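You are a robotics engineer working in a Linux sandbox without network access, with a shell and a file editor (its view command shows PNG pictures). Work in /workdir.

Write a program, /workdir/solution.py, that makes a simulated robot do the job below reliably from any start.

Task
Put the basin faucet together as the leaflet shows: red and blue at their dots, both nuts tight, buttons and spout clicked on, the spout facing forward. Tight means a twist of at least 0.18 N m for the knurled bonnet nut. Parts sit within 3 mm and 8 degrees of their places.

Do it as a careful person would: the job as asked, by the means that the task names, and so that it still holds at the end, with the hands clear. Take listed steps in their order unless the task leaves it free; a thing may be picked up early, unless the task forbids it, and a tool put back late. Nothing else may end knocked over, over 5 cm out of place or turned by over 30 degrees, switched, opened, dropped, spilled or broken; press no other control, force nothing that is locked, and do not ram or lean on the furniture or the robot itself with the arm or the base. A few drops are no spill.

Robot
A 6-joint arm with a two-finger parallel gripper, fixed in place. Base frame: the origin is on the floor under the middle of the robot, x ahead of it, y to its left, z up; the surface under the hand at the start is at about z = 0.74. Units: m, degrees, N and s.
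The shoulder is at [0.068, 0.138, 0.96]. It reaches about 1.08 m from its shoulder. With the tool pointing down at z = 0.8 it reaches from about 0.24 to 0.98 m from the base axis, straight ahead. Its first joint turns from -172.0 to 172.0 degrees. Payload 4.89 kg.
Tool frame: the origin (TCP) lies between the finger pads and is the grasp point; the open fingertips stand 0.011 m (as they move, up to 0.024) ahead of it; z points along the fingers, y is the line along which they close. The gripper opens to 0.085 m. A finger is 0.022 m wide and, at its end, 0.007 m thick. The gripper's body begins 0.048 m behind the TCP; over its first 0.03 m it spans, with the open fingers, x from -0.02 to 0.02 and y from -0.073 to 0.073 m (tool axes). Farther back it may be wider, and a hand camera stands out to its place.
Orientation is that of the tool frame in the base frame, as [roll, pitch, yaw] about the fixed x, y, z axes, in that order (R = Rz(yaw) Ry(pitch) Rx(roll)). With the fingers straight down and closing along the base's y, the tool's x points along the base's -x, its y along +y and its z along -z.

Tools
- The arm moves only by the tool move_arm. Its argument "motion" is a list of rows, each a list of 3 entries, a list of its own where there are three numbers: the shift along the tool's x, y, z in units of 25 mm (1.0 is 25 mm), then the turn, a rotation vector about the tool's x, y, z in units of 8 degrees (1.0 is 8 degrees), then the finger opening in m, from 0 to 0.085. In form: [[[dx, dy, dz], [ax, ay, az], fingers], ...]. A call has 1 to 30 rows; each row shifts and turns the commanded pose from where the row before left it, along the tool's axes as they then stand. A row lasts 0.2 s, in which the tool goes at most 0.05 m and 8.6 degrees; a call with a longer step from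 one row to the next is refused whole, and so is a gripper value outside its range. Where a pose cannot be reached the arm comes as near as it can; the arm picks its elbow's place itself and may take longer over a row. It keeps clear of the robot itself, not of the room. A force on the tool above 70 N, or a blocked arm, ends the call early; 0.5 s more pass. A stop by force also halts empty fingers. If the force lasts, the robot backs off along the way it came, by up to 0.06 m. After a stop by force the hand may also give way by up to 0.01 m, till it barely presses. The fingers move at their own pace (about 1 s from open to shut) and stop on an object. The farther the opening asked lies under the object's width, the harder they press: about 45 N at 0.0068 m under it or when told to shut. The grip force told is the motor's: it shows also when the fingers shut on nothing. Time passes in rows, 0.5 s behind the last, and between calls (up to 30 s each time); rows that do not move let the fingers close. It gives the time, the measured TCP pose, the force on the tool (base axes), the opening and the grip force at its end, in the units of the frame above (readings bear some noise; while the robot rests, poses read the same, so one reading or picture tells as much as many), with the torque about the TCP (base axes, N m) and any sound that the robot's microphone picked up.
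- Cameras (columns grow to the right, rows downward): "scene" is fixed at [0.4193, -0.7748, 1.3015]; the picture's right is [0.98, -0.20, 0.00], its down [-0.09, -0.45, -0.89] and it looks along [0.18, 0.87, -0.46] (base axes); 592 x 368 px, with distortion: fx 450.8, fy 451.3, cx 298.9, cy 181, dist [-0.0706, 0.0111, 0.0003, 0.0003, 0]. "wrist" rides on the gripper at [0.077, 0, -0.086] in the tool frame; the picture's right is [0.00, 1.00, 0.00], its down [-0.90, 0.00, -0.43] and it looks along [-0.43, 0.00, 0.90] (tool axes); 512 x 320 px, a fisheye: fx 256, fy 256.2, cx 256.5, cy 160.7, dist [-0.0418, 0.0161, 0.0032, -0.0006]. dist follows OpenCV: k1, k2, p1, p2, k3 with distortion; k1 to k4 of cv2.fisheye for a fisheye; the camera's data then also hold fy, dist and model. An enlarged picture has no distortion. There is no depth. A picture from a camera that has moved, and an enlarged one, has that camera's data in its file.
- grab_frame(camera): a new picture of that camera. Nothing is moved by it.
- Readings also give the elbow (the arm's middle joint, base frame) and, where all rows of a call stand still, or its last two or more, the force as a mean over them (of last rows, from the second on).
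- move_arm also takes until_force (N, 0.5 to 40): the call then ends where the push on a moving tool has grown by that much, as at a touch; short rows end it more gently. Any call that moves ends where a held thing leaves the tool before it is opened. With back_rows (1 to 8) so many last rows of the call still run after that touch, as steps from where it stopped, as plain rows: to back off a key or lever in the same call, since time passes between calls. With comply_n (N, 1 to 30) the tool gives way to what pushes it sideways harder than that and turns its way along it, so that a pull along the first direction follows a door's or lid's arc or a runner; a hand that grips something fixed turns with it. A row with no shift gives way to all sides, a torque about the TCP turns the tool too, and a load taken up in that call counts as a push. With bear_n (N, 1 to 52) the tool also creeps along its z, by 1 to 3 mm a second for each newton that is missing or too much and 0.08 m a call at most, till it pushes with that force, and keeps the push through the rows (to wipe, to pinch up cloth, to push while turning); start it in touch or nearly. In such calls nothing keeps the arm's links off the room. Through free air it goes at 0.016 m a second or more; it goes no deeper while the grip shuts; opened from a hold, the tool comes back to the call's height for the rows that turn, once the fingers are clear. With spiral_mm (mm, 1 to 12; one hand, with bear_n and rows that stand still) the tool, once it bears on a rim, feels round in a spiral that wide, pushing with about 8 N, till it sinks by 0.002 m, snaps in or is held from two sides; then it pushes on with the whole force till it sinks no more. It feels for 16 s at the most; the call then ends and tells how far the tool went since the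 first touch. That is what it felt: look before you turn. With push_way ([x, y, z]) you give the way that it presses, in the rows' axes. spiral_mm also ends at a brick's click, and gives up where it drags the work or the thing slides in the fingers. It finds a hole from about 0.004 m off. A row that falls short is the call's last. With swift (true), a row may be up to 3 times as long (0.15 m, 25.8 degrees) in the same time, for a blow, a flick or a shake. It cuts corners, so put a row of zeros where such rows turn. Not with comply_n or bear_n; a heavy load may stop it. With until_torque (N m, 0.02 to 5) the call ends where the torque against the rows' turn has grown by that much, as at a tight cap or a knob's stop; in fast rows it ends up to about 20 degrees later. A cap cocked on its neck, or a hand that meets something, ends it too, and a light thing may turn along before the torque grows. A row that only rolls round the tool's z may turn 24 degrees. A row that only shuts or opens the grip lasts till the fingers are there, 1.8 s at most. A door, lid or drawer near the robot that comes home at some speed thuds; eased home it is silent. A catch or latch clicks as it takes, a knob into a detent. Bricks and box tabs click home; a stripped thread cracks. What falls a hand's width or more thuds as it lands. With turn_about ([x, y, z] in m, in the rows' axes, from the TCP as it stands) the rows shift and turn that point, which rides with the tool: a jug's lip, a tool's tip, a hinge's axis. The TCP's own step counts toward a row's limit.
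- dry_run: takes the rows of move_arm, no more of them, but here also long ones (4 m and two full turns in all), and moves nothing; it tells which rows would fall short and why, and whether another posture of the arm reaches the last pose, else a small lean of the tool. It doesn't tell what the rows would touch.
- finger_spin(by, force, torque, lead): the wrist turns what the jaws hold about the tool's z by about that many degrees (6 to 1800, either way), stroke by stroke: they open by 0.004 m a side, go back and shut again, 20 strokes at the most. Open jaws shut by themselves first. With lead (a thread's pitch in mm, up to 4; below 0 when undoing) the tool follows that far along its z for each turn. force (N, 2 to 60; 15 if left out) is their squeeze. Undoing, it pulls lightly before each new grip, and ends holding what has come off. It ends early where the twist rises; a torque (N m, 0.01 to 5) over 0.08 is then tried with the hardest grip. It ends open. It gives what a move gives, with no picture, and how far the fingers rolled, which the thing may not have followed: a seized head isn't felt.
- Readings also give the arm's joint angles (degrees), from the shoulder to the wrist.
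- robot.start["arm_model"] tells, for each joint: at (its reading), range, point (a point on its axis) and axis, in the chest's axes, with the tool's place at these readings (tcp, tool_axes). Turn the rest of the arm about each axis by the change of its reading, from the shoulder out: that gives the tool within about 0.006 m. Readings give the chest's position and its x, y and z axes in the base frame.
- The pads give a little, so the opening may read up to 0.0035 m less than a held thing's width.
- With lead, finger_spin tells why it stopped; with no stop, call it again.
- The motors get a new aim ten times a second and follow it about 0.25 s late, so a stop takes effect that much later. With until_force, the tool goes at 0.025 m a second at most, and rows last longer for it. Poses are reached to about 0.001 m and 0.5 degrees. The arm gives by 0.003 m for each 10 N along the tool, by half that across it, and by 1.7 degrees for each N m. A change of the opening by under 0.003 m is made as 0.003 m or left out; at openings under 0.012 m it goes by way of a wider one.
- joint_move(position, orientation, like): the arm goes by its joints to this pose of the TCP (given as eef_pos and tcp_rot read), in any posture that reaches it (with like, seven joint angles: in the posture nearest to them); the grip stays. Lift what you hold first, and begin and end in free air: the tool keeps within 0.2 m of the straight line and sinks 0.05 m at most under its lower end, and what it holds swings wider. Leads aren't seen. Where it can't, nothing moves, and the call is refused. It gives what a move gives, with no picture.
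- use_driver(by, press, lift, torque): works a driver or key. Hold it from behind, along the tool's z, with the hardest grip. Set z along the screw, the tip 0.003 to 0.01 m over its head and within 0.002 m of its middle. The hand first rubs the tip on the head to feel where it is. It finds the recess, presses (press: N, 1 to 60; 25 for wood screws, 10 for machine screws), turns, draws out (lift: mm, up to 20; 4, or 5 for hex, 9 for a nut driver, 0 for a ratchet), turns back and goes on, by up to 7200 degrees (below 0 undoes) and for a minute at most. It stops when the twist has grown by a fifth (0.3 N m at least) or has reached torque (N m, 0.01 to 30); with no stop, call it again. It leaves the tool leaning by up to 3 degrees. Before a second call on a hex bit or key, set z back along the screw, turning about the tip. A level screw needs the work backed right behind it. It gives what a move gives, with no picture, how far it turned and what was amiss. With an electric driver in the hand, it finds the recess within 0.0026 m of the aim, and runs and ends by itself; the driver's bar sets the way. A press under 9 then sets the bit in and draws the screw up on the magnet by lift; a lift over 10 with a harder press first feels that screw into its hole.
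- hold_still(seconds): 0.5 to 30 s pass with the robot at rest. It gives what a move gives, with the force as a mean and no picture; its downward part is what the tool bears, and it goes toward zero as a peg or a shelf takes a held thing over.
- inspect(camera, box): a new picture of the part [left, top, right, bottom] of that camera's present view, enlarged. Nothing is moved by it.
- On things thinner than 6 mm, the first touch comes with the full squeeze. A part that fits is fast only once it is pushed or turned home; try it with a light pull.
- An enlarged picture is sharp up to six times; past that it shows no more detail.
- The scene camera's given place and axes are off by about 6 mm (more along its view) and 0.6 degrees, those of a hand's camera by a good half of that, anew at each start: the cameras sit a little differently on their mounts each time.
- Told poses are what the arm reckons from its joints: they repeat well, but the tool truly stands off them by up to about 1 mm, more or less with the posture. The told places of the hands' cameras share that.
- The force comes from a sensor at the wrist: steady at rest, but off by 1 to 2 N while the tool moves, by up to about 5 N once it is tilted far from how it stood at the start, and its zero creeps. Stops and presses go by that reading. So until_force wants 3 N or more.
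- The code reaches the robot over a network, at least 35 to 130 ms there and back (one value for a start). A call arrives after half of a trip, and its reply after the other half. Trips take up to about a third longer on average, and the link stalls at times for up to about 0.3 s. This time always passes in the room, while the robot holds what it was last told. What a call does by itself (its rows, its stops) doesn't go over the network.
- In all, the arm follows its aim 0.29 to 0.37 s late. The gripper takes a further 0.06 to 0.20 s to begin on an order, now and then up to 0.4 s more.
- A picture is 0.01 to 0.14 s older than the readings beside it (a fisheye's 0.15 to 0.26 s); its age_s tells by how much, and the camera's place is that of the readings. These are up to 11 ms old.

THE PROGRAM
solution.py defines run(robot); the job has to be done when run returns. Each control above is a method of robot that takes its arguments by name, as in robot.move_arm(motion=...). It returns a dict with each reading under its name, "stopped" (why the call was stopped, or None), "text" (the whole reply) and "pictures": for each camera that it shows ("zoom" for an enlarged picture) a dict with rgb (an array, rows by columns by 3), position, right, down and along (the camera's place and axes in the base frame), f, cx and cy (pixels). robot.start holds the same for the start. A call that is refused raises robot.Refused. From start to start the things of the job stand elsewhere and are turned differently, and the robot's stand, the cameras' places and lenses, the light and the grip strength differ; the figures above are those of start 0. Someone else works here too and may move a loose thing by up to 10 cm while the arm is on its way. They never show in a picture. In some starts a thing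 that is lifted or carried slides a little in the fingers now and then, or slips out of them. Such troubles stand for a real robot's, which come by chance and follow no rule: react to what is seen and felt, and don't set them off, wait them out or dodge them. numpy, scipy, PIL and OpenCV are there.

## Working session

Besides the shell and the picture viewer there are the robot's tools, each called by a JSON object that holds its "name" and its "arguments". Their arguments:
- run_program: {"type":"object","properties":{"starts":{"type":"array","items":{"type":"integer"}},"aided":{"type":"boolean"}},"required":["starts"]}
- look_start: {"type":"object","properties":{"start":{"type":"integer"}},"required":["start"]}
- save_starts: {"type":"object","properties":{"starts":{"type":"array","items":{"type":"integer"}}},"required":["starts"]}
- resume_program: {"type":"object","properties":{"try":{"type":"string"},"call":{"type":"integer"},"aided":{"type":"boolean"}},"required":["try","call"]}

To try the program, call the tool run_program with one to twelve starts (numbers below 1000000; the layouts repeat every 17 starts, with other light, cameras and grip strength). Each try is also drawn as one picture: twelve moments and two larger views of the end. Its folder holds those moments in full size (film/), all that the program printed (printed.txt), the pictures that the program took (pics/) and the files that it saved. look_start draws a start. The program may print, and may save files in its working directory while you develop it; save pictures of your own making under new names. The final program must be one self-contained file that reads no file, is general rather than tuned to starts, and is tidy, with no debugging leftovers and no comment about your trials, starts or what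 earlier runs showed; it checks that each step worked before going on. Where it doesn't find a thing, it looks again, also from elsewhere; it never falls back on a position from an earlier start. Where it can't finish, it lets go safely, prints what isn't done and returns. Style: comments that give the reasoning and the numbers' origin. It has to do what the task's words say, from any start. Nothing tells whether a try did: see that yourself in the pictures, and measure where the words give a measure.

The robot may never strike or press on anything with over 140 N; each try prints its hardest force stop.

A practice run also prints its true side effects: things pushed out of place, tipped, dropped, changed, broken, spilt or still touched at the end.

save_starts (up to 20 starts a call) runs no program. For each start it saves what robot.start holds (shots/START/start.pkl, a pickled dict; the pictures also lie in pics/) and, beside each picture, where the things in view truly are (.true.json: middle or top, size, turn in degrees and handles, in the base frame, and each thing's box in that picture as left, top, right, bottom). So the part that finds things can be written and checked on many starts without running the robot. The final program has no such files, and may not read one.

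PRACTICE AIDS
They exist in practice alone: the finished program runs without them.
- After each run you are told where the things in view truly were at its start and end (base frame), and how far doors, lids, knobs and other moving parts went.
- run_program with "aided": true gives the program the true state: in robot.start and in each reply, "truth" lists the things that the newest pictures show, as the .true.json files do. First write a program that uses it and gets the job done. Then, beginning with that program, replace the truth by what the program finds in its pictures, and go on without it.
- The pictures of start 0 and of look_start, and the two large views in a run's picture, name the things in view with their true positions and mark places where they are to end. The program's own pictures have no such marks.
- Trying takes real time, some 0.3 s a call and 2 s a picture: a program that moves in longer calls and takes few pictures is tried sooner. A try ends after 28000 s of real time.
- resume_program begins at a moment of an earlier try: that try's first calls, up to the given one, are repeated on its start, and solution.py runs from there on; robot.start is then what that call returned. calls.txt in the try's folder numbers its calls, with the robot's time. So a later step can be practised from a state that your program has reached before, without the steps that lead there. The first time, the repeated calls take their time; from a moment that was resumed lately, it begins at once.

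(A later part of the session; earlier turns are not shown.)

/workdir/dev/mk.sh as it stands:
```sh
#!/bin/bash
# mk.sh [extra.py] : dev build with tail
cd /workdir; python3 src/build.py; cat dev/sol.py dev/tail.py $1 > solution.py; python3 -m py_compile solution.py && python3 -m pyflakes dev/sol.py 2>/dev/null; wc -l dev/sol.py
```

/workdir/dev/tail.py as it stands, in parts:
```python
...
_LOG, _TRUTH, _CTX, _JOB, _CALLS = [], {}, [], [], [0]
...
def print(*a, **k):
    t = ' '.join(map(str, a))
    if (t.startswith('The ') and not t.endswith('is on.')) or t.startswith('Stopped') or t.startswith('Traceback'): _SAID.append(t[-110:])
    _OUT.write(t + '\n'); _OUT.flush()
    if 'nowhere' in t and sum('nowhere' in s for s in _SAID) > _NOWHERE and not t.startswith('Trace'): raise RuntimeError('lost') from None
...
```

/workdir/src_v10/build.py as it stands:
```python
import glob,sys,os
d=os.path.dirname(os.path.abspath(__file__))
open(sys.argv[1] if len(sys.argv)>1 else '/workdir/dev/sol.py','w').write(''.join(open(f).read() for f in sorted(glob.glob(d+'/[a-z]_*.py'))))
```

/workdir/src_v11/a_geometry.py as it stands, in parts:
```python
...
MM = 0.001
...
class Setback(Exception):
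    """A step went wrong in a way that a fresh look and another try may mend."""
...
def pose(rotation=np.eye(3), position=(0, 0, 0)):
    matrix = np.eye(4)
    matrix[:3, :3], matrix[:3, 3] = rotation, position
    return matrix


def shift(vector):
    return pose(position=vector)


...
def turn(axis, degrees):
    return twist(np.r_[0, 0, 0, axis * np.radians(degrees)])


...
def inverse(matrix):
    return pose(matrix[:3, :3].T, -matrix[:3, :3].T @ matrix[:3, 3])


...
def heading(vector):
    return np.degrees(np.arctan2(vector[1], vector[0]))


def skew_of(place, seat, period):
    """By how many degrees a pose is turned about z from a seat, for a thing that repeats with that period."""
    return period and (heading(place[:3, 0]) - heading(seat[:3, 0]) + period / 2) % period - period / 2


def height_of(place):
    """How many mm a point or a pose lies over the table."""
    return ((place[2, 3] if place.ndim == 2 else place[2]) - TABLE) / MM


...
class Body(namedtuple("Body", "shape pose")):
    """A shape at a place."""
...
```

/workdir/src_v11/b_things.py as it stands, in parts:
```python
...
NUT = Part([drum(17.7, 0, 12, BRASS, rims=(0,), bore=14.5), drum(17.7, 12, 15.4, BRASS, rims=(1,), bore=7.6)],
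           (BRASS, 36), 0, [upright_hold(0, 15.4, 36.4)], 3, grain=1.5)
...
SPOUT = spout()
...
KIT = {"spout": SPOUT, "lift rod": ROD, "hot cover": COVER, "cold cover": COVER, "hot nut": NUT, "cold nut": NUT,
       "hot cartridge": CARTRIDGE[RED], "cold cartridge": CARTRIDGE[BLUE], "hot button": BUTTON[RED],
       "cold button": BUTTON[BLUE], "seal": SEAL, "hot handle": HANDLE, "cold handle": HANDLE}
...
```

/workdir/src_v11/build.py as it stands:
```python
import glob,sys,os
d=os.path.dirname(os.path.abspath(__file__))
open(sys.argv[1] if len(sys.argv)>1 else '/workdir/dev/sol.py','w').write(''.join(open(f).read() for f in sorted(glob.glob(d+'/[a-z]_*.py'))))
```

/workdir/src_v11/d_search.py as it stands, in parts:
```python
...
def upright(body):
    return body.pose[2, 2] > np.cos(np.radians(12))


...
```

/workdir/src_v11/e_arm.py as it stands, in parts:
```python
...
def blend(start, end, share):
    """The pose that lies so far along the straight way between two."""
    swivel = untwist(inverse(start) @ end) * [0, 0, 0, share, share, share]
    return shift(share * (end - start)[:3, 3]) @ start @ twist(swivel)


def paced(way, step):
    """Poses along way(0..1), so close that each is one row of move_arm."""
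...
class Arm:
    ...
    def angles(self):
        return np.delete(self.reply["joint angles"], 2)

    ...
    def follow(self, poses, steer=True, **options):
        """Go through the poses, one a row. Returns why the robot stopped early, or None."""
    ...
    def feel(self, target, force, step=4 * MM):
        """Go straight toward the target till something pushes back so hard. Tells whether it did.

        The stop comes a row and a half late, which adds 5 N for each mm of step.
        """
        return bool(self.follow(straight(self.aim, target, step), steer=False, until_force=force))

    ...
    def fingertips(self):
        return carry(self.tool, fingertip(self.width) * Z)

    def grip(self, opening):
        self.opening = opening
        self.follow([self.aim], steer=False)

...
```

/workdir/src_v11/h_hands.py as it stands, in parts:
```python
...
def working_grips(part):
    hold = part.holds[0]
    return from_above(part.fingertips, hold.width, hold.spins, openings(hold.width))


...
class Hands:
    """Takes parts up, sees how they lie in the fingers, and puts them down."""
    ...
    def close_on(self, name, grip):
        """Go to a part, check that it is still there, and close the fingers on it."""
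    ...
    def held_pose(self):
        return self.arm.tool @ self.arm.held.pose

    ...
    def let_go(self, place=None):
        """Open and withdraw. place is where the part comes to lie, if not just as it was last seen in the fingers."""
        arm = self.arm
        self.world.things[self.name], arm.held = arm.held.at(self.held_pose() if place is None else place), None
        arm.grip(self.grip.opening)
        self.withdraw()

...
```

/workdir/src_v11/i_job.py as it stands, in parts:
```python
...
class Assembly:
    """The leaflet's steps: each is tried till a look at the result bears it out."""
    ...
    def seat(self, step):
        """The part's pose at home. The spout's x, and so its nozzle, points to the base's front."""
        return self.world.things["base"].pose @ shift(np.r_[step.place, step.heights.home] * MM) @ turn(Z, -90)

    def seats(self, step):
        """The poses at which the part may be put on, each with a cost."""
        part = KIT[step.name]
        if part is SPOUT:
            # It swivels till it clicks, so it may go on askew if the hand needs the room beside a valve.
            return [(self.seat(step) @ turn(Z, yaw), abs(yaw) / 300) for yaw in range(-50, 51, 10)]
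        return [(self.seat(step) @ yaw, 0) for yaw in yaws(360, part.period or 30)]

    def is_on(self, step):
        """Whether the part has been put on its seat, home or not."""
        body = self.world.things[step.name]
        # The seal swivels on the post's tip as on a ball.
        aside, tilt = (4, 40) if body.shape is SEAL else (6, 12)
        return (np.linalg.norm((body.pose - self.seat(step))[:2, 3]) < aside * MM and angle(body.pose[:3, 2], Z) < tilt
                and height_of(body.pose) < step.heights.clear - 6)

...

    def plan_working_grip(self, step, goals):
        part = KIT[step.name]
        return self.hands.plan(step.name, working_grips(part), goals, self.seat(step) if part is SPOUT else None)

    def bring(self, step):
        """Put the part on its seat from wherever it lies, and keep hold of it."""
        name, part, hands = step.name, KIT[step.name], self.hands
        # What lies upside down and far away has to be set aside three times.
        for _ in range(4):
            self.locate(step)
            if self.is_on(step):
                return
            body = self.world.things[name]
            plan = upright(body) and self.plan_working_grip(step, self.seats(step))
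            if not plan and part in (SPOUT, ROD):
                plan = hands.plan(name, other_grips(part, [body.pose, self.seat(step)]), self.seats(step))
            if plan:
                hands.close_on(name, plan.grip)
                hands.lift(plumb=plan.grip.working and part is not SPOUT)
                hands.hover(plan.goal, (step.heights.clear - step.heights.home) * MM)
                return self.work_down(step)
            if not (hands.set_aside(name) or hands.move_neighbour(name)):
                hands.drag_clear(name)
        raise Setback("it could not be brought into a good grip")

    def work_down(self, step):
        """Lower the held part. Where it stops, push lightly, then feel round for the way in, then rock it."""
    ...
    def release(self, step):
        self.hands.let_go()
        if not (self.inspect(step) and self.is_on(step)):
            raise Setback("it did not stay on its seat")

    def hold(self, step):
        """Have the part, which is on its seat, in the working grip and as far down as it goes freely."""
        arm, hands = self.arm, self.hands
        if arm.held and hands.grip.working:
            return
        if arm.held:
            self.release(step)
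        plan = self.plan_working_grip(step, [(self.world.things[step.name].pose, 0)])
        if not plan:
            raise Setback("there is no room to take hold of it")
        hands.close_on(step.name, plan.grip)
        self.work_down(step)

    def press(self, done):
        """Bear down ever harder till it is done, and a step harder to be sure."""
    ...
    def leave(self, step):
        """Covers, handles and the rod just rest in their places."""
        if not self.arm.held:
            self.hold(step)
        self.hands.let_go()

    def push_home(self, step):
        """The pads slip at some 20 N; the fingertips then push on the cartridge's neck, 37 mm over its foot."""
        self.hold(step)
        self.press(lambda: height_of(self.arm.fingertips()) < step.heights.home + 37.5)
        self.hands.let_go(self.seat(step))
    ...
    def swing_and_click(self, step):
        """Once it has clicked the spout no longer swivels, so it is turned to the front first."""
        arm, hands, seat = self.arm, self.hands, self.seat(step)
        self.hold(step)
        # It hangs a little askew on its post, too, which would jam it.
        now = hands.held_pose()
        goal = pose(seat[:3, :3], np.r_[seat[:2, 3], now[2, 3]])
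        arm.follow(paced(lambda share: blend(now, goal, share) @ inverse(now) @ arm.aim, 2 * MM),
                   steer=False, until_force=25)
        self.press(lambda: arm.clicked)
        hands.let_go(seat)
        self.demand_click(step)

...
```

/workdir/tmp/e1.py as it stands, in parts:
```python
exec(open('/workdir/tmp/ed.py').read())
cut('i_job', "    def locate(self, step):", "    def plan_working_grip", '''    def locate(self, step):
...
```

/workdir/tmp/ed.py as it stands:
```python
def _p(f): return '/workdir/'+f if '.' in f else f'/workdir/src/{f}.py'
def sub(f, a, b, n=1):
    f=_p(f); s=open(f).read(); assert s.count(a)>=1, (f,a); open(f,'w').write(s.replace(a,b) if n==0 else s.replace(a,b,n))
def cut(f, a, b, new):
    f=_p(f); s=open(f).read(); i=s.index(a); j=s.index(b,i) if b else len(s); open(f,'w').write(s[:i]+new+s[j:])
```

```bash
cd /workdir; grep -n "finger_spin" runs/076_start342/calls.txt; grep -c finger_spin runs/076_start35*/calls.txt | tr '\n' ' '; sed -n 185,262p runs/076_start342/calls.txt | grep -v hold_still | tr '\n' ';'; ls runs/076_start342/pics | grep png | tr '\n' ' ' | sed 's/_zoom.png//g' | cut -c1-700
```

```text
175:175 428.1 s finger_spin
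176:176 452.6 s finger_spin
204:204 568.5 s finger_spin
221:221 667.2 s finger_spin
222:222 690.8 s finger_spin
runs/076_start350/calls.txt:4 runs/076_start351/calls.txt:3 runs/076_start352/calls.txt:3 runs/076_start353/calls.txt:4 runs/076_start354/calls.txt:4 runs/076_start355/calls.txt:4 runs/076_start356/calls.txt:4 runs/076_start357/calls.txt:4 runs/076_start358/calls.txt:4 runs/076_start359/calls.txt:4 186 469.8 s inspect;187 473.2 s move_arm;189 474.3 s inspect;190 478.1 s move_arm;192 479.2 s inspect;193 485.6 s move_arm;195 486.8 s inspect;196 490.1 s move_arm;197 492.3 s move_arm;198 495.6 s move_arm;199 498.7 s move_arm;201 499.8 s inspect;202 501.0 s move_arm;203 507.4 s move_arm;204 568.5 s finger_spin;205 571.8 s move_arm;206 575.4 s move_arm;208 576.5 s inspect;209 580.1 s move_arm;211 581.2 s inspect;212 586.2 s move_arm;214 587.3 s inspect;215 591.0 s move_arm;217 592.1 s inspect;218 595.5 s move_arm;219 597.4 s move_arm;220 598.6 s move_arm;221 667.2 s finger_spin;222 690.8 s finger_spin;223 694.1 s move_arm;224 697.9 s move_arm;226 699.0 s inspect;227 702.6 s move_arm;229 703.7 s inspect;230 707.4 s move_arm;232 708.5 s inspect;233 713.1 s move_arm;235 714.2 s inspect;236 717.4 s move_arm;238 718.5 s inspect;239 724.2 s move_arm;241 725.3 s inspect;242 728.7 s move_arm;243 730.8 s move_arm;244 734.1 s move_arm;245 738.6 s move_arm;247 739.8 s inspect;248 740.9 s move_arm;249 747.6 s move_arm;250 749.9 s move_arm;251 751.2 s move_arm;252 754.5 s move_arm;253 757.2 s move_arm;255 758.3 s inspect;256 762.1 s move_arm;258 763.2 s inspect;259 768.0 s move_arm;261 769.1 s inspect;262 775.0 s move_arm;000_scene.png 000_wrist.png 003 007 010 014 017 021 024 028 032 035 039 043 046 050 054 057 061 064 068 072 076 079 083 086 090 093 097 100 104 111 131 134 137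 141 144 147 154 174 177 180 184 187 190 197 211 214 217 220 224 227 233 242 245 248 251 262 266 269 272 275 278 285 293 296 299 302 306 309 319 322 325 329 332 335 338 341 344 348 351 354 361 369 372 375 378 381 384 387 398 401 404 407 410 413 416 420 423 426 429 432 438 445 449 452 455 458 461 464 470 477 481 484 490 498 501 504 508 511 514 520 527 530 533 537 540 543 549 582 585 588 594 628 631 634 640 673 676 679 685 718 721 724 730 763 766 769 775 808 811 814 821 
```

```bash
cd /workdir && cat > tmp/pics.py <<'EOF'
import sys,glob,cv2,numpy as np
run=sys.argv[1]; a,b=map(int,sys.argv[2:4])
calls=[int(l.split()[0]) for l in open(f'/workdir/runs/{run}/calls.txt') if 'inspect' in l]
P=sorted(glob.glob(f'/workdir/runs/{run}/pics/*_zoom.png'),key=lambda f:int(f.split('/')[-1].split('_')[0]))
print(len(calls),len(P)); I=[]
for c,p in zip(calls,P):
    if a<=c<=b:
        im=cv2.resize(cv2.imread(p),(320,320),interpolation=cv2.INTER_AREA); cv2.putText(im,str(c),(5,20),0,0.7,(255,255,255),2); I.append(im)
I+=[I[0]*0]*(-len(I)%4)
cv2.imwrite('/workdir/tmp/m.png',np.vstack([np.hstack(I[i:i+4]) for i in range(0,len(I),4)]))
EOF
python3 tmp/pics.py 076_start342 185 233; cat > solution.py <<'EOF'
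def run(robot):
    print(robot.start['text'])
EOF
```

```text
151 151
```

View /workdir/tmp/m.png

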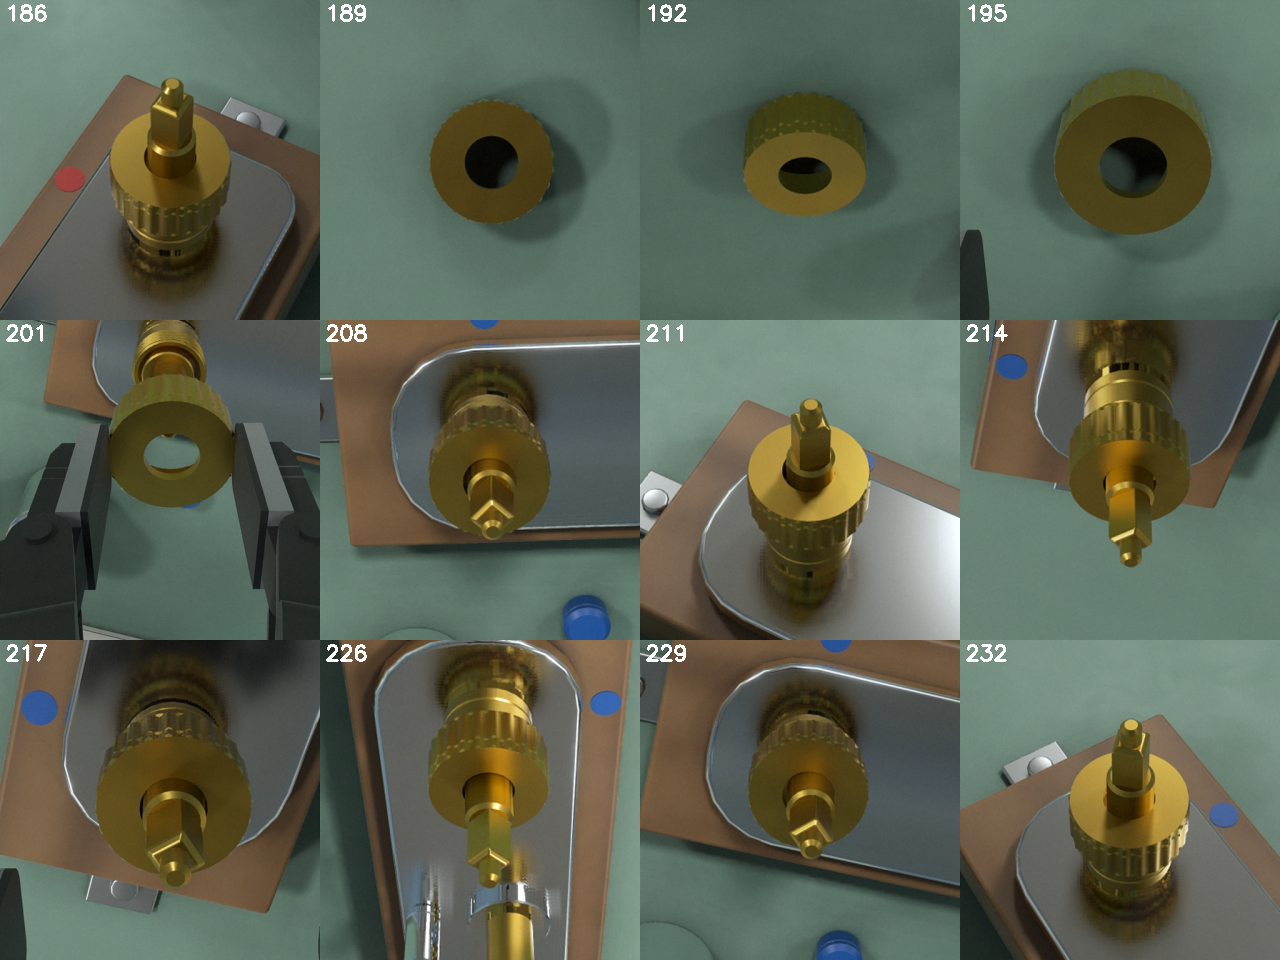

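{"name": "resume_program", "arguments": {"try": "076_start342", "call": 204}}

```text
start 342: the program ran to its end; ended at 569 s after 0 calls; force stops 0; side effects: none; picture: runs/077_start342/film.png
truly, at the start (base frame, m): red valve cartridge middle [0.746, 0.441, 0.77], turned 50.0 degrees; chrome valve cover middle [0.095, 0.629, 0.76], turned -65.0 degrees; cross handle middle [0.193, 0.44, 0.748], turned -142.0 degrees; blue valve cartridge middle [0.347, 0.767, 0.77], turned 100.0 degrees; chrome valve cover middle [0.604, 0.535, 0.76], turned -89.0 degrees; cross handle middle [0.705, 0.237, 0.748], turned -93.0 degrees; black spout seal middle [0.609, 0.274, 0.744], turned 139.0 degrees; drain lift rod middle [0.262, 0.671, 0.793], turned -25.0 degrees; knurled bonnet nut middle [0.071, 0.443, 0.748], turned 78.0 degrees; red index button middle [0.248, 0.546, 0.746], turned 127.0 degrees; knurled bonnet nut middle [0.678, 0.489, 0.748], turned -30.0 degrees; blue index button middle [0.534, 0.526, 0.746], turned -132.0 degrees; faucet spout middle [0.366, 0.614, 0.76], turned -26.0 degrees; spout rest middle [0.338, 0.635, 0.768], turned -25.0 degrees
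truly, at the end (base frame, m): red valve cartridge middle [0.352, 0.478, 0.805], turned 76.0 degrees; chrome valve cover middle [0.095, 0.629, 0.76], turned -65.0 degrees; cross handle middle [0.193, 0.44, 0.748], turned -142.0 degrees; blue valve cartridge middle [0.546, 0.431, 0.806], turned -58.0 degrees; chrome valve cover middle [0.604, 0.535, 0.76], turned -89.0 degrees; cross handle middle [0.705, 0.237, 0.748], turned -93.0 degrees; black spout seal middle [0.609, 0.274, 0.744], turned 139.0 degrees; knurled bonnet nut middle [0.352, 0.478, 0.793], turned 63.0 degrees; knurled bonnet nut middle [0.547, 0.431, 0.797], turned -78.0 degrees; blue index button middle [0.534, 0.526, 0.746], turned -132.0 degrees; faucet spout middle [0.366, 0.614, 0.76], turned -26.0 degrees; spout rest middle [0.338, 0.635, 0.768], turned -25.0 degrees; leaflet middle [0.76, 0.69, 0.873], turned -19.0 degrees
time_s: 568.5
eef_pos: [0.5454, 0.4308, 0.83]
tcp_rot: [179.8, 0.0, -139.0]
ft_force: [-0.3, 0.4, -0.2]
mean force: [-0.32, 0.31, -0.05]
wrist_torque: [-0.05, -0.03, 0.01]
grip_width: 0.0216
finger_force: 0.0
joint angles: [29.6, 32.7, 0.0, 96.1, 128.8, 89.8, -11.4]
elbow: [0.2561, 0.119, 1.3179]
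chest position: [0.0001, -0.0001, 0.9601]
chest axes: [[1.0, 0.0, 0.0], [0.0, 1.0, 0.0], [0.0, 0.0, 1.0]]
fingers rolled: 391.0
strokes: 8
stopped: it turns too hard, or the strokes slip, at about 0.18 N m
```

{"name": "resume_program", "arguments": {"try": "076_start342", "call": 203}}

```text
start 342: the program ran to its end; ended at 507 s after 0 calls; force stops 0; side effects: fc nut is still touched; picture: runs/078_start342/film.png
truly, at the start (base frame, m): red valve cartridge middle [0.746, 0.441, 0.77], turned 50.0 degrees; chrome valve cover middle [0.095, 0.629, 0.76], turned -65.0 degrees; cross handle middle [0.193, 0.44, 0.748], turned -142.0 degrees; blue valve cartridge middle [0.347, 0.767, 0.77], turned 100.0 degrees; chrome valve cover middle [0.604, 0.535, 0.76], turned -89.0 degrees; cross handle middle [0.705, 0.237, 0.748], turned -93.0 degrees; black spout seal middle [0.609, 0.274, 0.744], turned 139.0 degrees; drain lift rod middle [0.262, 0.671, 0.793], turned -25.0 degrees; knurled bonnet nut middle [0.071, 0.443, 0.748], turned 78.0 degrees; red index button middle [0.248, 0.546, 0.746], turned 127.0 degrees; knurled bonnet nut middle [0.678, 0.489, 0.748], turned -30.0 degrees; blue index button middle [0.534, 0.526, 0.746], turned -132.0 degrees; faucet spout middle [0.366, 0.614, 0.76], turned -26.0 degrees; spout rest middle [0.338, 0.635, 0.768], turned -25.0 degrees
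truly, at the end (base frame, m): red valve cartridge middle [0.352, 0.478, 0.805], turned 76.0 degrees; chrome valve cover middle [0.095, 0.629, 0.76], turned -65.0 degrees; cross handle middle [0.193, 0.44, 0.748], turned -142.0 degrees; blue valve cartridge middle [0.547, 0.431, 0.806], turned 76.0 degrees; chrome valve cover middle [0.604, 0.535, 0.76], turned -89.0 degrees; cross handle middle [0.705, 0.237, 0.748], turned -93.0 degrees; black spout seal middle [0.609, 0.274, 0.744], turned 139.0 degrees; knurled bonnet nut middle [0.352, 0.478, 0.793], turned 63.0 degrees; knurled bonnet nut middle [0.547, 0.431, 0.797], turned -43.0 degrees; blue index button middle [0.534, 0.526, 0.746], turned -132.0 degrees; faucet spout middle [0.366, 0.614, 0.76], turned -26.0 degrees; spout rest middle [0.338, 0.635, 0.768], turned -25.0 degrees; leaflet middle [0.76, 0.69, 0.873], turned -19.0 degrees
time_s: 507.4
eef_pos: [0.5453, 0.4305, 0.8287]
tcp_rot: [-179.9, -0.1, -88.4]
ft_force: [-2.3, -0.6, 6.0]
wrist_torque: [-0.06, 0.05, 0.01]
grip_width: 0.0288
finger_force: 1.5
joint angles: [29.7, 32.8, 0.0, 96.2, 129.0, 90.1, -61.9]
elbow: [0.2569, 0.1199, 1.317]
joints allow a turn about the tool's z of: [230.0, -110.0]
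chest position: [0.0, -0.0002, 0.9601]
chest axes: [[1.0, 0.0, 0.0001], [0.0, 1.0, 0.0001], [-0.0001, -0.0001, 1.0]]
stopped in row 29: the force on the tool changed by as much as was asked; the commanded pose now lies on the row's line, as far along as the tool got
```

```bash
cd /workdir && cat > tmp/e.py <<'EOF'
exec(open('/workdir/tmp/ed.py').read())
sub('i_job', """        self.hold(step)
        self.world.things[step.name], arm.held = Body(NUT, self.seat(step)), None
""", """        self.hold(step)
        # Each stroke grips anew; where the nut has slid toward the fingertips, it would catch the cartridge instead.
        if height_of(arm.fingertips()) > step.heights.entered + 4:
            self.release(step)
            self.hold(step)
        self.world.things[step.name], arm.held = Body(NUT, self.seat(step)), None
""")
EOF
python3 tmp/e.py; awk 'length>120' src/[a-z]_*.py; grep -h -B3 "   spin" runs/04[258]_start*/trace.txt | grep "feel" | sed 's/.*held@\[//; s/\].*//' | awk '{print $3}' | sort -n | sed -n '1p;$p'; grep -h "   spin" runs/04[258]_start*/trace.txt | cut -c1-120| sed -n 1,4p
```

```text
49.04
49.96
            spin [0.3482, 0.6808, 0.8129] 1070.0 None None
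            spin [0.3486, 0.6809, 0.8132] 1.0 the twist at the wrist rose to the torque asked for None
            spin [0.5481, 0.664, 0.8118] 1030.0 None None
            spin [0.548, 0.6643, 0.8122] 39.0 the twist at the wrist rose to the torque asked for None
```

```bash
cd /workdir && cat > tmp/e.py <<'EOF'
exec(open('/workdir/tmp/ed.py').read())
sub('i_job', """    def plan_working_grip(self, step, goals):
        part = KIT[step.name]
        return self.hands.plan(step.name, working_grips(part), goals, self.seat(step) if part is SPOUT else None)

""", "")
sub('i_job', """            plan = upright(body) and self.plan_working_grip(step, self.seats(step))
""", """            plan = upright(body) and hands.plan(name, working_grips(part), self.seats(step),
                                                self.seat(step) if part is SPOUT else None)
""")
sub('i_job', """        plan = self.plan_working_grip(step, [(self.world.things[step.name].pose, 0)])
        if not plan:
            raise Setback("there is no room to take hold of it")
        hands.close_on(step.name, plan.grip)
        self.work_down(step)
""", """        part, place = self.world.things[step.name]
        plan = hands.plan(step.name, working_grips(part), [(place, 0)], self.squared(step, place))
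        if not plan:
            raise Setback("there is no room to take hold of it")
        hands.close_on(step.name, plan.grip)
        # What fell on its seat may lie askew. The spout is turned later, when the post guides it.
        if part is not SPOUT:
            self.square_up(step)
        self.work_down(step)

    def square_up(self, step):
        arm, now = self.arm, self.hands.held_pose()
        goal = self.squared(step, now)
        arm.follow(paced(lambda share: blend(now, goal, share) @ inverse(now) @ arm.aim, 2 * MM),
                   steer=False, until_force=25)
""")
sub('i_job', """    def is_on(self, step):""", """    def squared(self, step, place):
        \"\"\"A pose set upright over the seat, at the same height and at the nearest yaw at which the part may sit.\"\"\"
        seat = self.seat(step)
        yaw = heading(place[:3, 0]) - skew_of(place, seat, KIT[step.name].period)
        return shift([*seat[:2, 3], place[2, 3]]) @ turn(Z, yaw)

    def is_on(self, step):""")
sub('i_job', """        arm, hands, seat = self.arm, self.hands, self.seat(step)
        self.hold(step)
        # It hangs a little askew on its post, too, which would jam it.
        now = hands.held_pose()
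        goal = pose(seat[:3, :3], np.r_[seat[:2, 3], now[2, 3]])
        arm.follow(paced(lambda share: blend(now, goal, share) @ inverse(now) @ arm.aim, 2 * MM),
                   steer=False, until_force=25)
        self.press(lambda: arm.clicked)
        hands.let_go(seat)
""", """        self.hold(step)
        self.square_up(step)
        self.press(lambda: self.arm.clicked)
        self.hands.let_go(self.seat(step))
""")
EOF
python3 tmp/e.py; awk 'length>120' src/[a-z]_*.py; cat > dev/x_slide.py <<'EOF'
_DONE = set(); _RND = []
def _rnd(j):
    if not _RND: _RND.append(np.random.default_rng(int(abs(j.arm.robot.start['pictures']['wrist']['cx']*1e3))))
    return _RND[0]
_MODE = {}
_co = Hands.close_on
def _co2(self, name, grip):
    _co(self, name, grip); j = _JOB[0]; arm = self.arm; kind = name.split()[-1]
    if name not in _MODE:
        _MODE[name] = _rnd(j).choice(['slide', 'drop'])
        if _MODE[name] == 'slide':
            s = _rnd(j).uniform(0.35, 1) * dict(cartridge=11, nut=10, cover=13, handle=5, button=5, seal=4, spout=4, rod=12)[kind]
            o = arm.opening; held, arm.held = arm.held, None
            arm.grip(grip.opening); arm.follow([shift(s*MM*Z) @ arm.aim]*2, steer=False); arm.grip(o); arm.held = held
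            print('INJECT slide', name, s)
Hands.close_on = _co2
_wd = Assembly.work_down
def _wd2(self, step):
    arm, h = self.arm, self.hands; kind = step.name.split()[-1]
    if _MODE.get(step.name) == 'drop' and step.name not in _DONE:
        _DONE.add(step.name); r = _rnd(self)
        low = dict(cartridge=52, nut=80, cover=60, handle=90, button=97, seal=62, spout=55, rod=45)[kind]
        z = r.uniform(low, step.heights.clear); now = h.held_pose(); yaw = r.uniform(12, 45) * -np.sign(arm.angles()[5]) * (kind in ('cartridge', 'handle'))
        to = shift((z - height_of(now))*MM*Z) @ arm.aim @ turn(Z, yaw)
        arm.feel(to, 4, 2*MM); arm.held = None; arm.grip(h.grip.opening)
        print('INJECT drop', step.name, z, yaw)
        raise Setback('x')
    return _wd(self, step)
Assembly.work_down = _wd2
_p0 = print
def print(*a, **k):
    if str(a[0]).endswith(': x.'): return
    _p0(*a, **k)
EOF
dev/mk.sh dev/x_slide.py
```

```text
2173 dev/sol.py
```

{"name": "run_program", "arguments": {"starts": [360,361,362,363,364,365], "aided": true}}

```text
start 360: the program ran to its end; ended at 2148 s after 871 calls; force stops 0; side effects: none; picture: runs/079_start360/film.png
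truly, at the start (base frame, m): red valve cartridge middle [0.745, 0.754, 0.77], turned -76.0 degrees; chrome valve cover middle [0.156, 0.887, 0.76], turned -6.0 degrees; cross handle middle [-0.045, 0.652, 0.748], turned 48.0 degrees; blue valve cartridge middle [0.075, 0.678, 0.77], turned -164.0 degrees; chrome valve cover middle [0.77, 0.561, 0.76], turned 124.0 degrees; cross handle middle [0.613, 0.856, 0.748], turned -131.0 degrees; black spout seal middle [0.301, 0.546, 0.744], turned 60.0 degrees; drain lift rod middle [0.343, 0.863, 0.793], turned -20.0 degrees; knurled bonnet nut middle [0.154, 0.496, 0.748], turned 156.0 degrees; red index button middle [0.183, 0.668, 0.746], turned 133.0 degrees; knurled bonnet nut middle [0.625, 0.493, 0.748], turned 72.0 degrees; blue index button middle [0.678, 0.657, 0.746], turned -66.0 degrees; faucet spout middle [0.465, 0.803, 0.779], turned -98.0 degrees
truly, at the end (base frame, m): chrome valve cover middle [0.349, 0.681, 0.79], turned -14.0 degrees; cross handle middle [0.349, 0.681, 0.821], turned -5.0 degrees; chrome valve cover middle [0.548, 0.664, 0.79], turned 151.0 degrees; cross handle middle [0.548, 0.665, 0.821], turned -94.0 degrees; black spout seal middle [0.448, 0.668, 0.779], turned 55.0 degrees; drain lift rod middle [0.449, 0.701, 0.813], turned -35.0 degrees; red index button middle [0.349, 0.682, 0.835], turned 126.0 degrees; blue index button middle [0.548, 0.665, 0.835], turned -40.0 degrees; faucet spout middle [0.443, 0.619, 0.835], turned -5.0 degrees; spout rest middle [0.422, 0.834, 0.768], turned -20.0 degrees
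The hot cartridge: it slipped out of the fingers.; The hot cartridge: the fingers did not close on it.; The hot cartridge: the fingers did not close on it.
END mounted 13 t 2148.2 calls 871 pics 199 cpu 651

start 361: the program ran to its end; ended at 3390 s after 1321 calls; force stops 0; side effects: none; picture: runs/079_start361/film.png
truly, at the start (base frame, m): red valve cartridge middle [0.496, 0.501, 0.77], turned 60.0 degrees; chrome valve cover middle [0.181, 0.815, 0.76], turned 171.0 degrees; cross handle middle [0.293, 0.869, 0.748], turned -156.0 degrees; blue valve cartridge middle [0.358, 0.574, 0.77], turned -76.0 degrees; chrome valve cover middle [0.852, 0.625, 0.76], turned 35.0 degrees; cross handle middle [0.941, 0.414, 0.748], turned -77.0 degrees; black spout seal middle [0.643, 0.461, 0.744], turned 43.0 degrees; drain lift rod middle [0.525, 0.687, 0.793], turned -15.0 degrees; knurled bonnet nut middle [0.343, 0.488, 0.748], turned -1.0 degrees; red index button middle [0.46, 0.768, 0.746], turned -146.0 degrees; knurled bonnet nut middle [0.858, 0.45, 0.748], turned 89.0 degrees; blue index button middle [0.815, 0.5, 0.746], turned -84.0 degrees; faucet spout middle [0.601, 0.749, 0.76], turned 45.0 degrees
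truly, at the end (base frame, m): red valve cartridge middle [0.496, 0.596, 0.805], turned 76.0 degrees; chrome valve cover middle [0.495, 0.596, 0.79], turned 105.0 degrees; cross handle middle [0.496, 0.596, 0.821], turned 166.0 degrees; blue valve cartridge middle [0.69, 0.547, 0.805], turned -104.0 degrees; chrome valve cover middle [0.689, 0.547, 0.79], turned 59.0 degrees; cross handle middle [0.633, 0.617, 0.767], turned 122.0 degrees; black spout seal middle [0.643, 0.461, 0.744], turned 43.0 degrees; drain lift rod middle [0.524, 0.688, 0.793], turned -14.0 degrees; red index button middle [0.46, 0.768, 0.746], turned -146.0 degrees; knurled bonnet nut middle [0.689, 0.547, 0.793], turned 102.0 degrees; blue index button middle [0.815, 0.5, 0.746], turned -84.0 degrees; faucet spout middle [0.601, 0.749, 0.76], turned 45.0 degrees; spout rest middle [0.606, 0.667, 0.768], turned -14.0 degrees; leaflet middle [0.823, 0.887, 0.873], turned -10.0 degrees
 fingers.; The hot cover: it is no longer where it was seen.; The hot cover: it slipped out of the fingers.; The hot handle: it slipped out of the fingers.; The cold handle: the fingertips do not feel it.; The cold handle: the fingertips do not feel it.; The cold handle: the fingertips do not feel it.; The cold handle: the fingertips do not feel it.; The cold handle: it is nowhere to be seen.; The cold handle: it is nowhere to be seen.; The cold handle: the fingertips do not feel it.; ed: the cold handle could not be put on. Not done: spout, lift rod, hot button, cold button, seal, cold handle
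END mounted 7 t 3390.3 calls 1321 pics 357 cpu 4412

start 362: the program ran to its end; ended at 1986 s after 814 calls; force stops 0; side effects: none; picture: runs/079_start362/film.png
truly, at the start (base frame, m): red valve cartridge middle [0.918, 0.282, 0.77], turned -149.0 degrees; chrome valve cover middle [0.444, 0.539, 0.76], turned 67.0 degrees; cross handle middle [0.65, 0.619, 0.748], turned -123.0 degrees; blue valve cartridge middle [0.464, 0.643, 0.77], turned 105.0 degrees; chrome valve cover middle [0.907, 0.082, 0.76], turned 160.0 degrees; cross handle middle [0.785, 0.076, 0.748], turned -70.0 degrees; black spout seal middle [0.831, 0.299, 0.744], turned 72.0 degrees; drain lift rod middle [0.654, 0.474, 0.793], turned -41.0 degrees; knurled bonnet nut middle [0.424, 0.37, 0.748], turned -158.0 degrees; red index button middle [0.505, 0.45, 0.746], turned 41.0 degrees; knurled bonnet nut middle [0.957, -0.017, 0.748], turned -143.0 degrees; blue index button middle [1.101, 0.163, 0.746], turned 21.0 degrees; faucet spout middle [0.681, 0.434, 0.761], turned 172.0 degrees
truly, at the end (base frame, m): chrome valve cover middle [0.667, 0.298, 0.79], turned 28.0 degrees; cross handle middle [0.667, 0.298, 0.821], turned -129.0 degrees; chrome valve cover middle [0.823, 0.173, 0.79], turned -178.0 degrees; cross handle middle [0.824, 0.174, 0.821], turned -38.0 degrees; black spout seal middle [0.742, 0.231, 0.779], turned 66.0 degrees; drain lift rod middle [0.763, 0.257, 0.813], turned -68.0 degrees; red index button middle [0.667, 0.298, 0.835], turned 22.0 degrees; blue index button middle [0.824, 0.174, 0.835], turned 42.0 degrees; faucet spout middle [0.711, 0.193, 0.835], turned -39.0 degrees; spout rest middle [0.716, 0.418,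 0.768], turned -42.0 degrees; leaflet middle [1.026, 0.437, 0.873], turned -30.0 degrees
The hot handle: it is no longer where it was seen.
END mounted 13 t 1985.9 calls 814 pics 190 cpu 465

start 363: the program ran to its end; ended at 1809 s after 770 calls; force stops 0; side effects: none; picture: runs/079_start363/film.png
truly, at the start (base frame, m): red valve cartridge middle [0.282, 0.588, 0.77], turned -33.0 degrees; chrome valve cover middle [0.118, 0.458, 0.76], turned -55.0 degrees; cross handle middle [-0.105, 0.472, 0.748], turned -57.0 degrees; blue valve cartridge middle [0.093, 0.537, 0.77], turned -156.0 degrees; chrome valve cover middle [0.456, 0.506, 0.76], turned -142.0 degrees; cross handle middle [0.556, 0.827, 0.748], turned -169.0 degrees; black spout seal middle [0.291, 0.786, 0.744], turned 127.0 degrees; drain lift rod middle [0.066, 0.853, 0.793], turned -2.0 degrees; knurled bonnet nut middle [-0.016, 0.67, 0.748], turned -13.0 degrees; red index button middle [0.003, 0.778, 0.746], turned 2.0 degrees; knurled bonnet nut middle [0.589, 0.621, 0.748], turned -134.0 degrees; blue index button middle [0.498, 0.772, 0.746], turned -123.0 degrees; faucet spout middle [0.119, 0.838, 0.764], turned -3.0 degrees
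truly, at the end (base frame, m): chrome valve cover middle [0.176, 0.662, 0.79], turned -53.0 degrees; cross handle middle [0.175, 0.662, 0.821], turned -86.0 degrees; chrome valve cover middle [0.375, 0.669, 0.79], turned -145.0 degrees; cross handle middle [0.375, 0.669, 0.821], turned -178.0 degrees; black spout seal middle [0.276, 0.66, 0.779], turned 129.0 degrees; drain lift rod middle [0.275, 0.692, 0.813], turned -91.0 degrees; red index button middle [0.175, 0.662, 0.835], turned -27.0 degrees; blue index button middle [0.375, 0.669, 0.835], turned -121.0 degrees; faucet spout middle [0.278, 0.611, 0.835], turned 2.0 degrees; spout rest middle [0.151, 0.854, 0.768], turned 0.0 degrees

END mounted 13 t 1809.4 calls 770 pics 173 cpu 430

start 364: the program ran to its end; ended at 1909 s after 793 calls; force stops 0; side effects: none; picture: runs/079_start364/film.png
truly, at the start (base frame, m): red valve cartridge middle [0.831, 0.28, 0.77], turned 151.0 degrees; chrome valve cover middle [0.167, 0.562, 0.76], turned 113.0 degrees; cross handle middle [0.395, 0.731, 0.748], turned -45.0 degrees; blue valve cartridge middle [0.413, 0.584, 0.77], turned -140.0 degrees; chrome valve cover middle [0.809, 0.16, 0.76], turned 43.0 degrees; cross handle middle [0.732, 0.469, 0.748], turned -40.0 degrees; black spout seal middle [0.881, 0.327, 0.744], turned 98.0 degrees; drain lift rod middle [0.506, 0.62, 0.793], turned -17.0 degrees; knurled bonnet nut middle [0.385, 0.523, 0.748], turned 30.0 degrees; red index button middle [0.463, 0.532, 0.746], turned 126.0 degrees; knurled bonnet nut middle [0.942, 0.391, 0.748], turned 57.0 degrees; blue index button middle [0.829, 0.394, 0.746], turned -141.0 degrees; faucet spout middle [0.66, 0.55, 0.753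], turned -44.0 degrees
truly, at the end (base frame, m): chrome valve cover middle [0.545, 0.453, 0.79], turned 81.0 degrees; cross handle middle [0.545, 0.453, 0.821], turned -31.0 degrees; chrome valve cover middle [0.716, 0.348, 0.79], turned 70.0 degrees; cross handle middle [0.715, 0.348, 0.821], turned -32.0 degrees; black spout seal middle [0.628, 0.395, 0.779], turned 98.0 degrees; drain lift rod middle [0.645, 0.425, 0.813], turned -61.0 degrees; red index button middle [0.545, 0.453, 0.835], turned 124.0 degrees; blue index button middle [0.716, 0.348, 0.835], turned -143.0 degrees; faucet spout middle [0.602, 0.354, 0.835], turned -31.0 degrees; spout rest middle [0.586, 0.596, 0.768], turned -17.0 degrees
The cold nut: it is no longer where it was seen.
END mounted 13 t 1908.8 calls 793 pics 186 cpu 473

start 365: the program ran to its end; ended at 1909 s after 807 calls; force stops 0; side effects: none; picture: runs/079_start365/film.png
truly, at the start (base frame, m): red valve cartridge middle [0.511, 0.659, 0.77], turned -120.0 degrees; chrome valve cover middle [0.147, 0.669, 0.76], turned -174.0 degrees; cross handle middle [0.185, 0.832, 0.748], turned 28.0 degrees; blue valve cartridge middle [0.15, 0.604, 0.77], turned -75.0 degrees; chrome valve cover middle [0.609, 0.436, 0.76], turned 71.0 degrees; cross handle middle [0.73, 0.672, 0.748], turned -9.0 degrees; black spout seal middle [0.558, 0.736, 0.744], turned -165.0 degrees; drain lift rod middle [0.248, 0.743, 0.793], turned 1.0 degrees; knurled bonnet nut middle [0.127, 0.393, 0.748], turned -39.0 degrees; red index button middle [0.223, 0.506, 0.746], turned -76.0 degrees; knurled bonnet nut middle [0.68, 0.578, 0.748], turned -96.0 degrees; blue index button middle [0.635, 0.684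, 0.746], turned -12.0 degrees; faucet spout middle [0.36, 0.694, 0.76], turned -78.0 degrees; spout rest middle [0.333, 0.744, 0.768], turned 1.0 degrees
truly, at the end (base frame, m): chrome valve cover middle [0.35, 0.594, 0.79], turned 156.0 degrees; cross handle middle [0.35, 0.594, 0.821], turned 2.0 degrees; chrome valve cover middle [0.549, 0.596, 0.79], turned 70.0 degrees; cross handle middle [0.55, 0.596, 0.821], turned 1.0 degrees; black spout seal middle [0.45, 0.589, 0.779], turned -163.0 degrees; drain lift rod middle [0.448, 0.623, 0.813], turned -59.0 degrees; red index button middle [0.35, 0.594, 0.835], turned -82.0 degrees; blue index button middle [0.549, 0.596, 0.835], turned -11.0 degrees; faucet spout middle [0.45, 0.54, 0.835], turned 1.0 degrees; leaflet middle [0.528, 0.92, 0.873], turned -2.0 degrees; spout rest middle [0.332, 0.744, 0.768], turned 1.0 degrees
The seal: the fingers are slipping off it.
END mounted 13 t 1909.1 calls 807 pics 185 cpu 432
```

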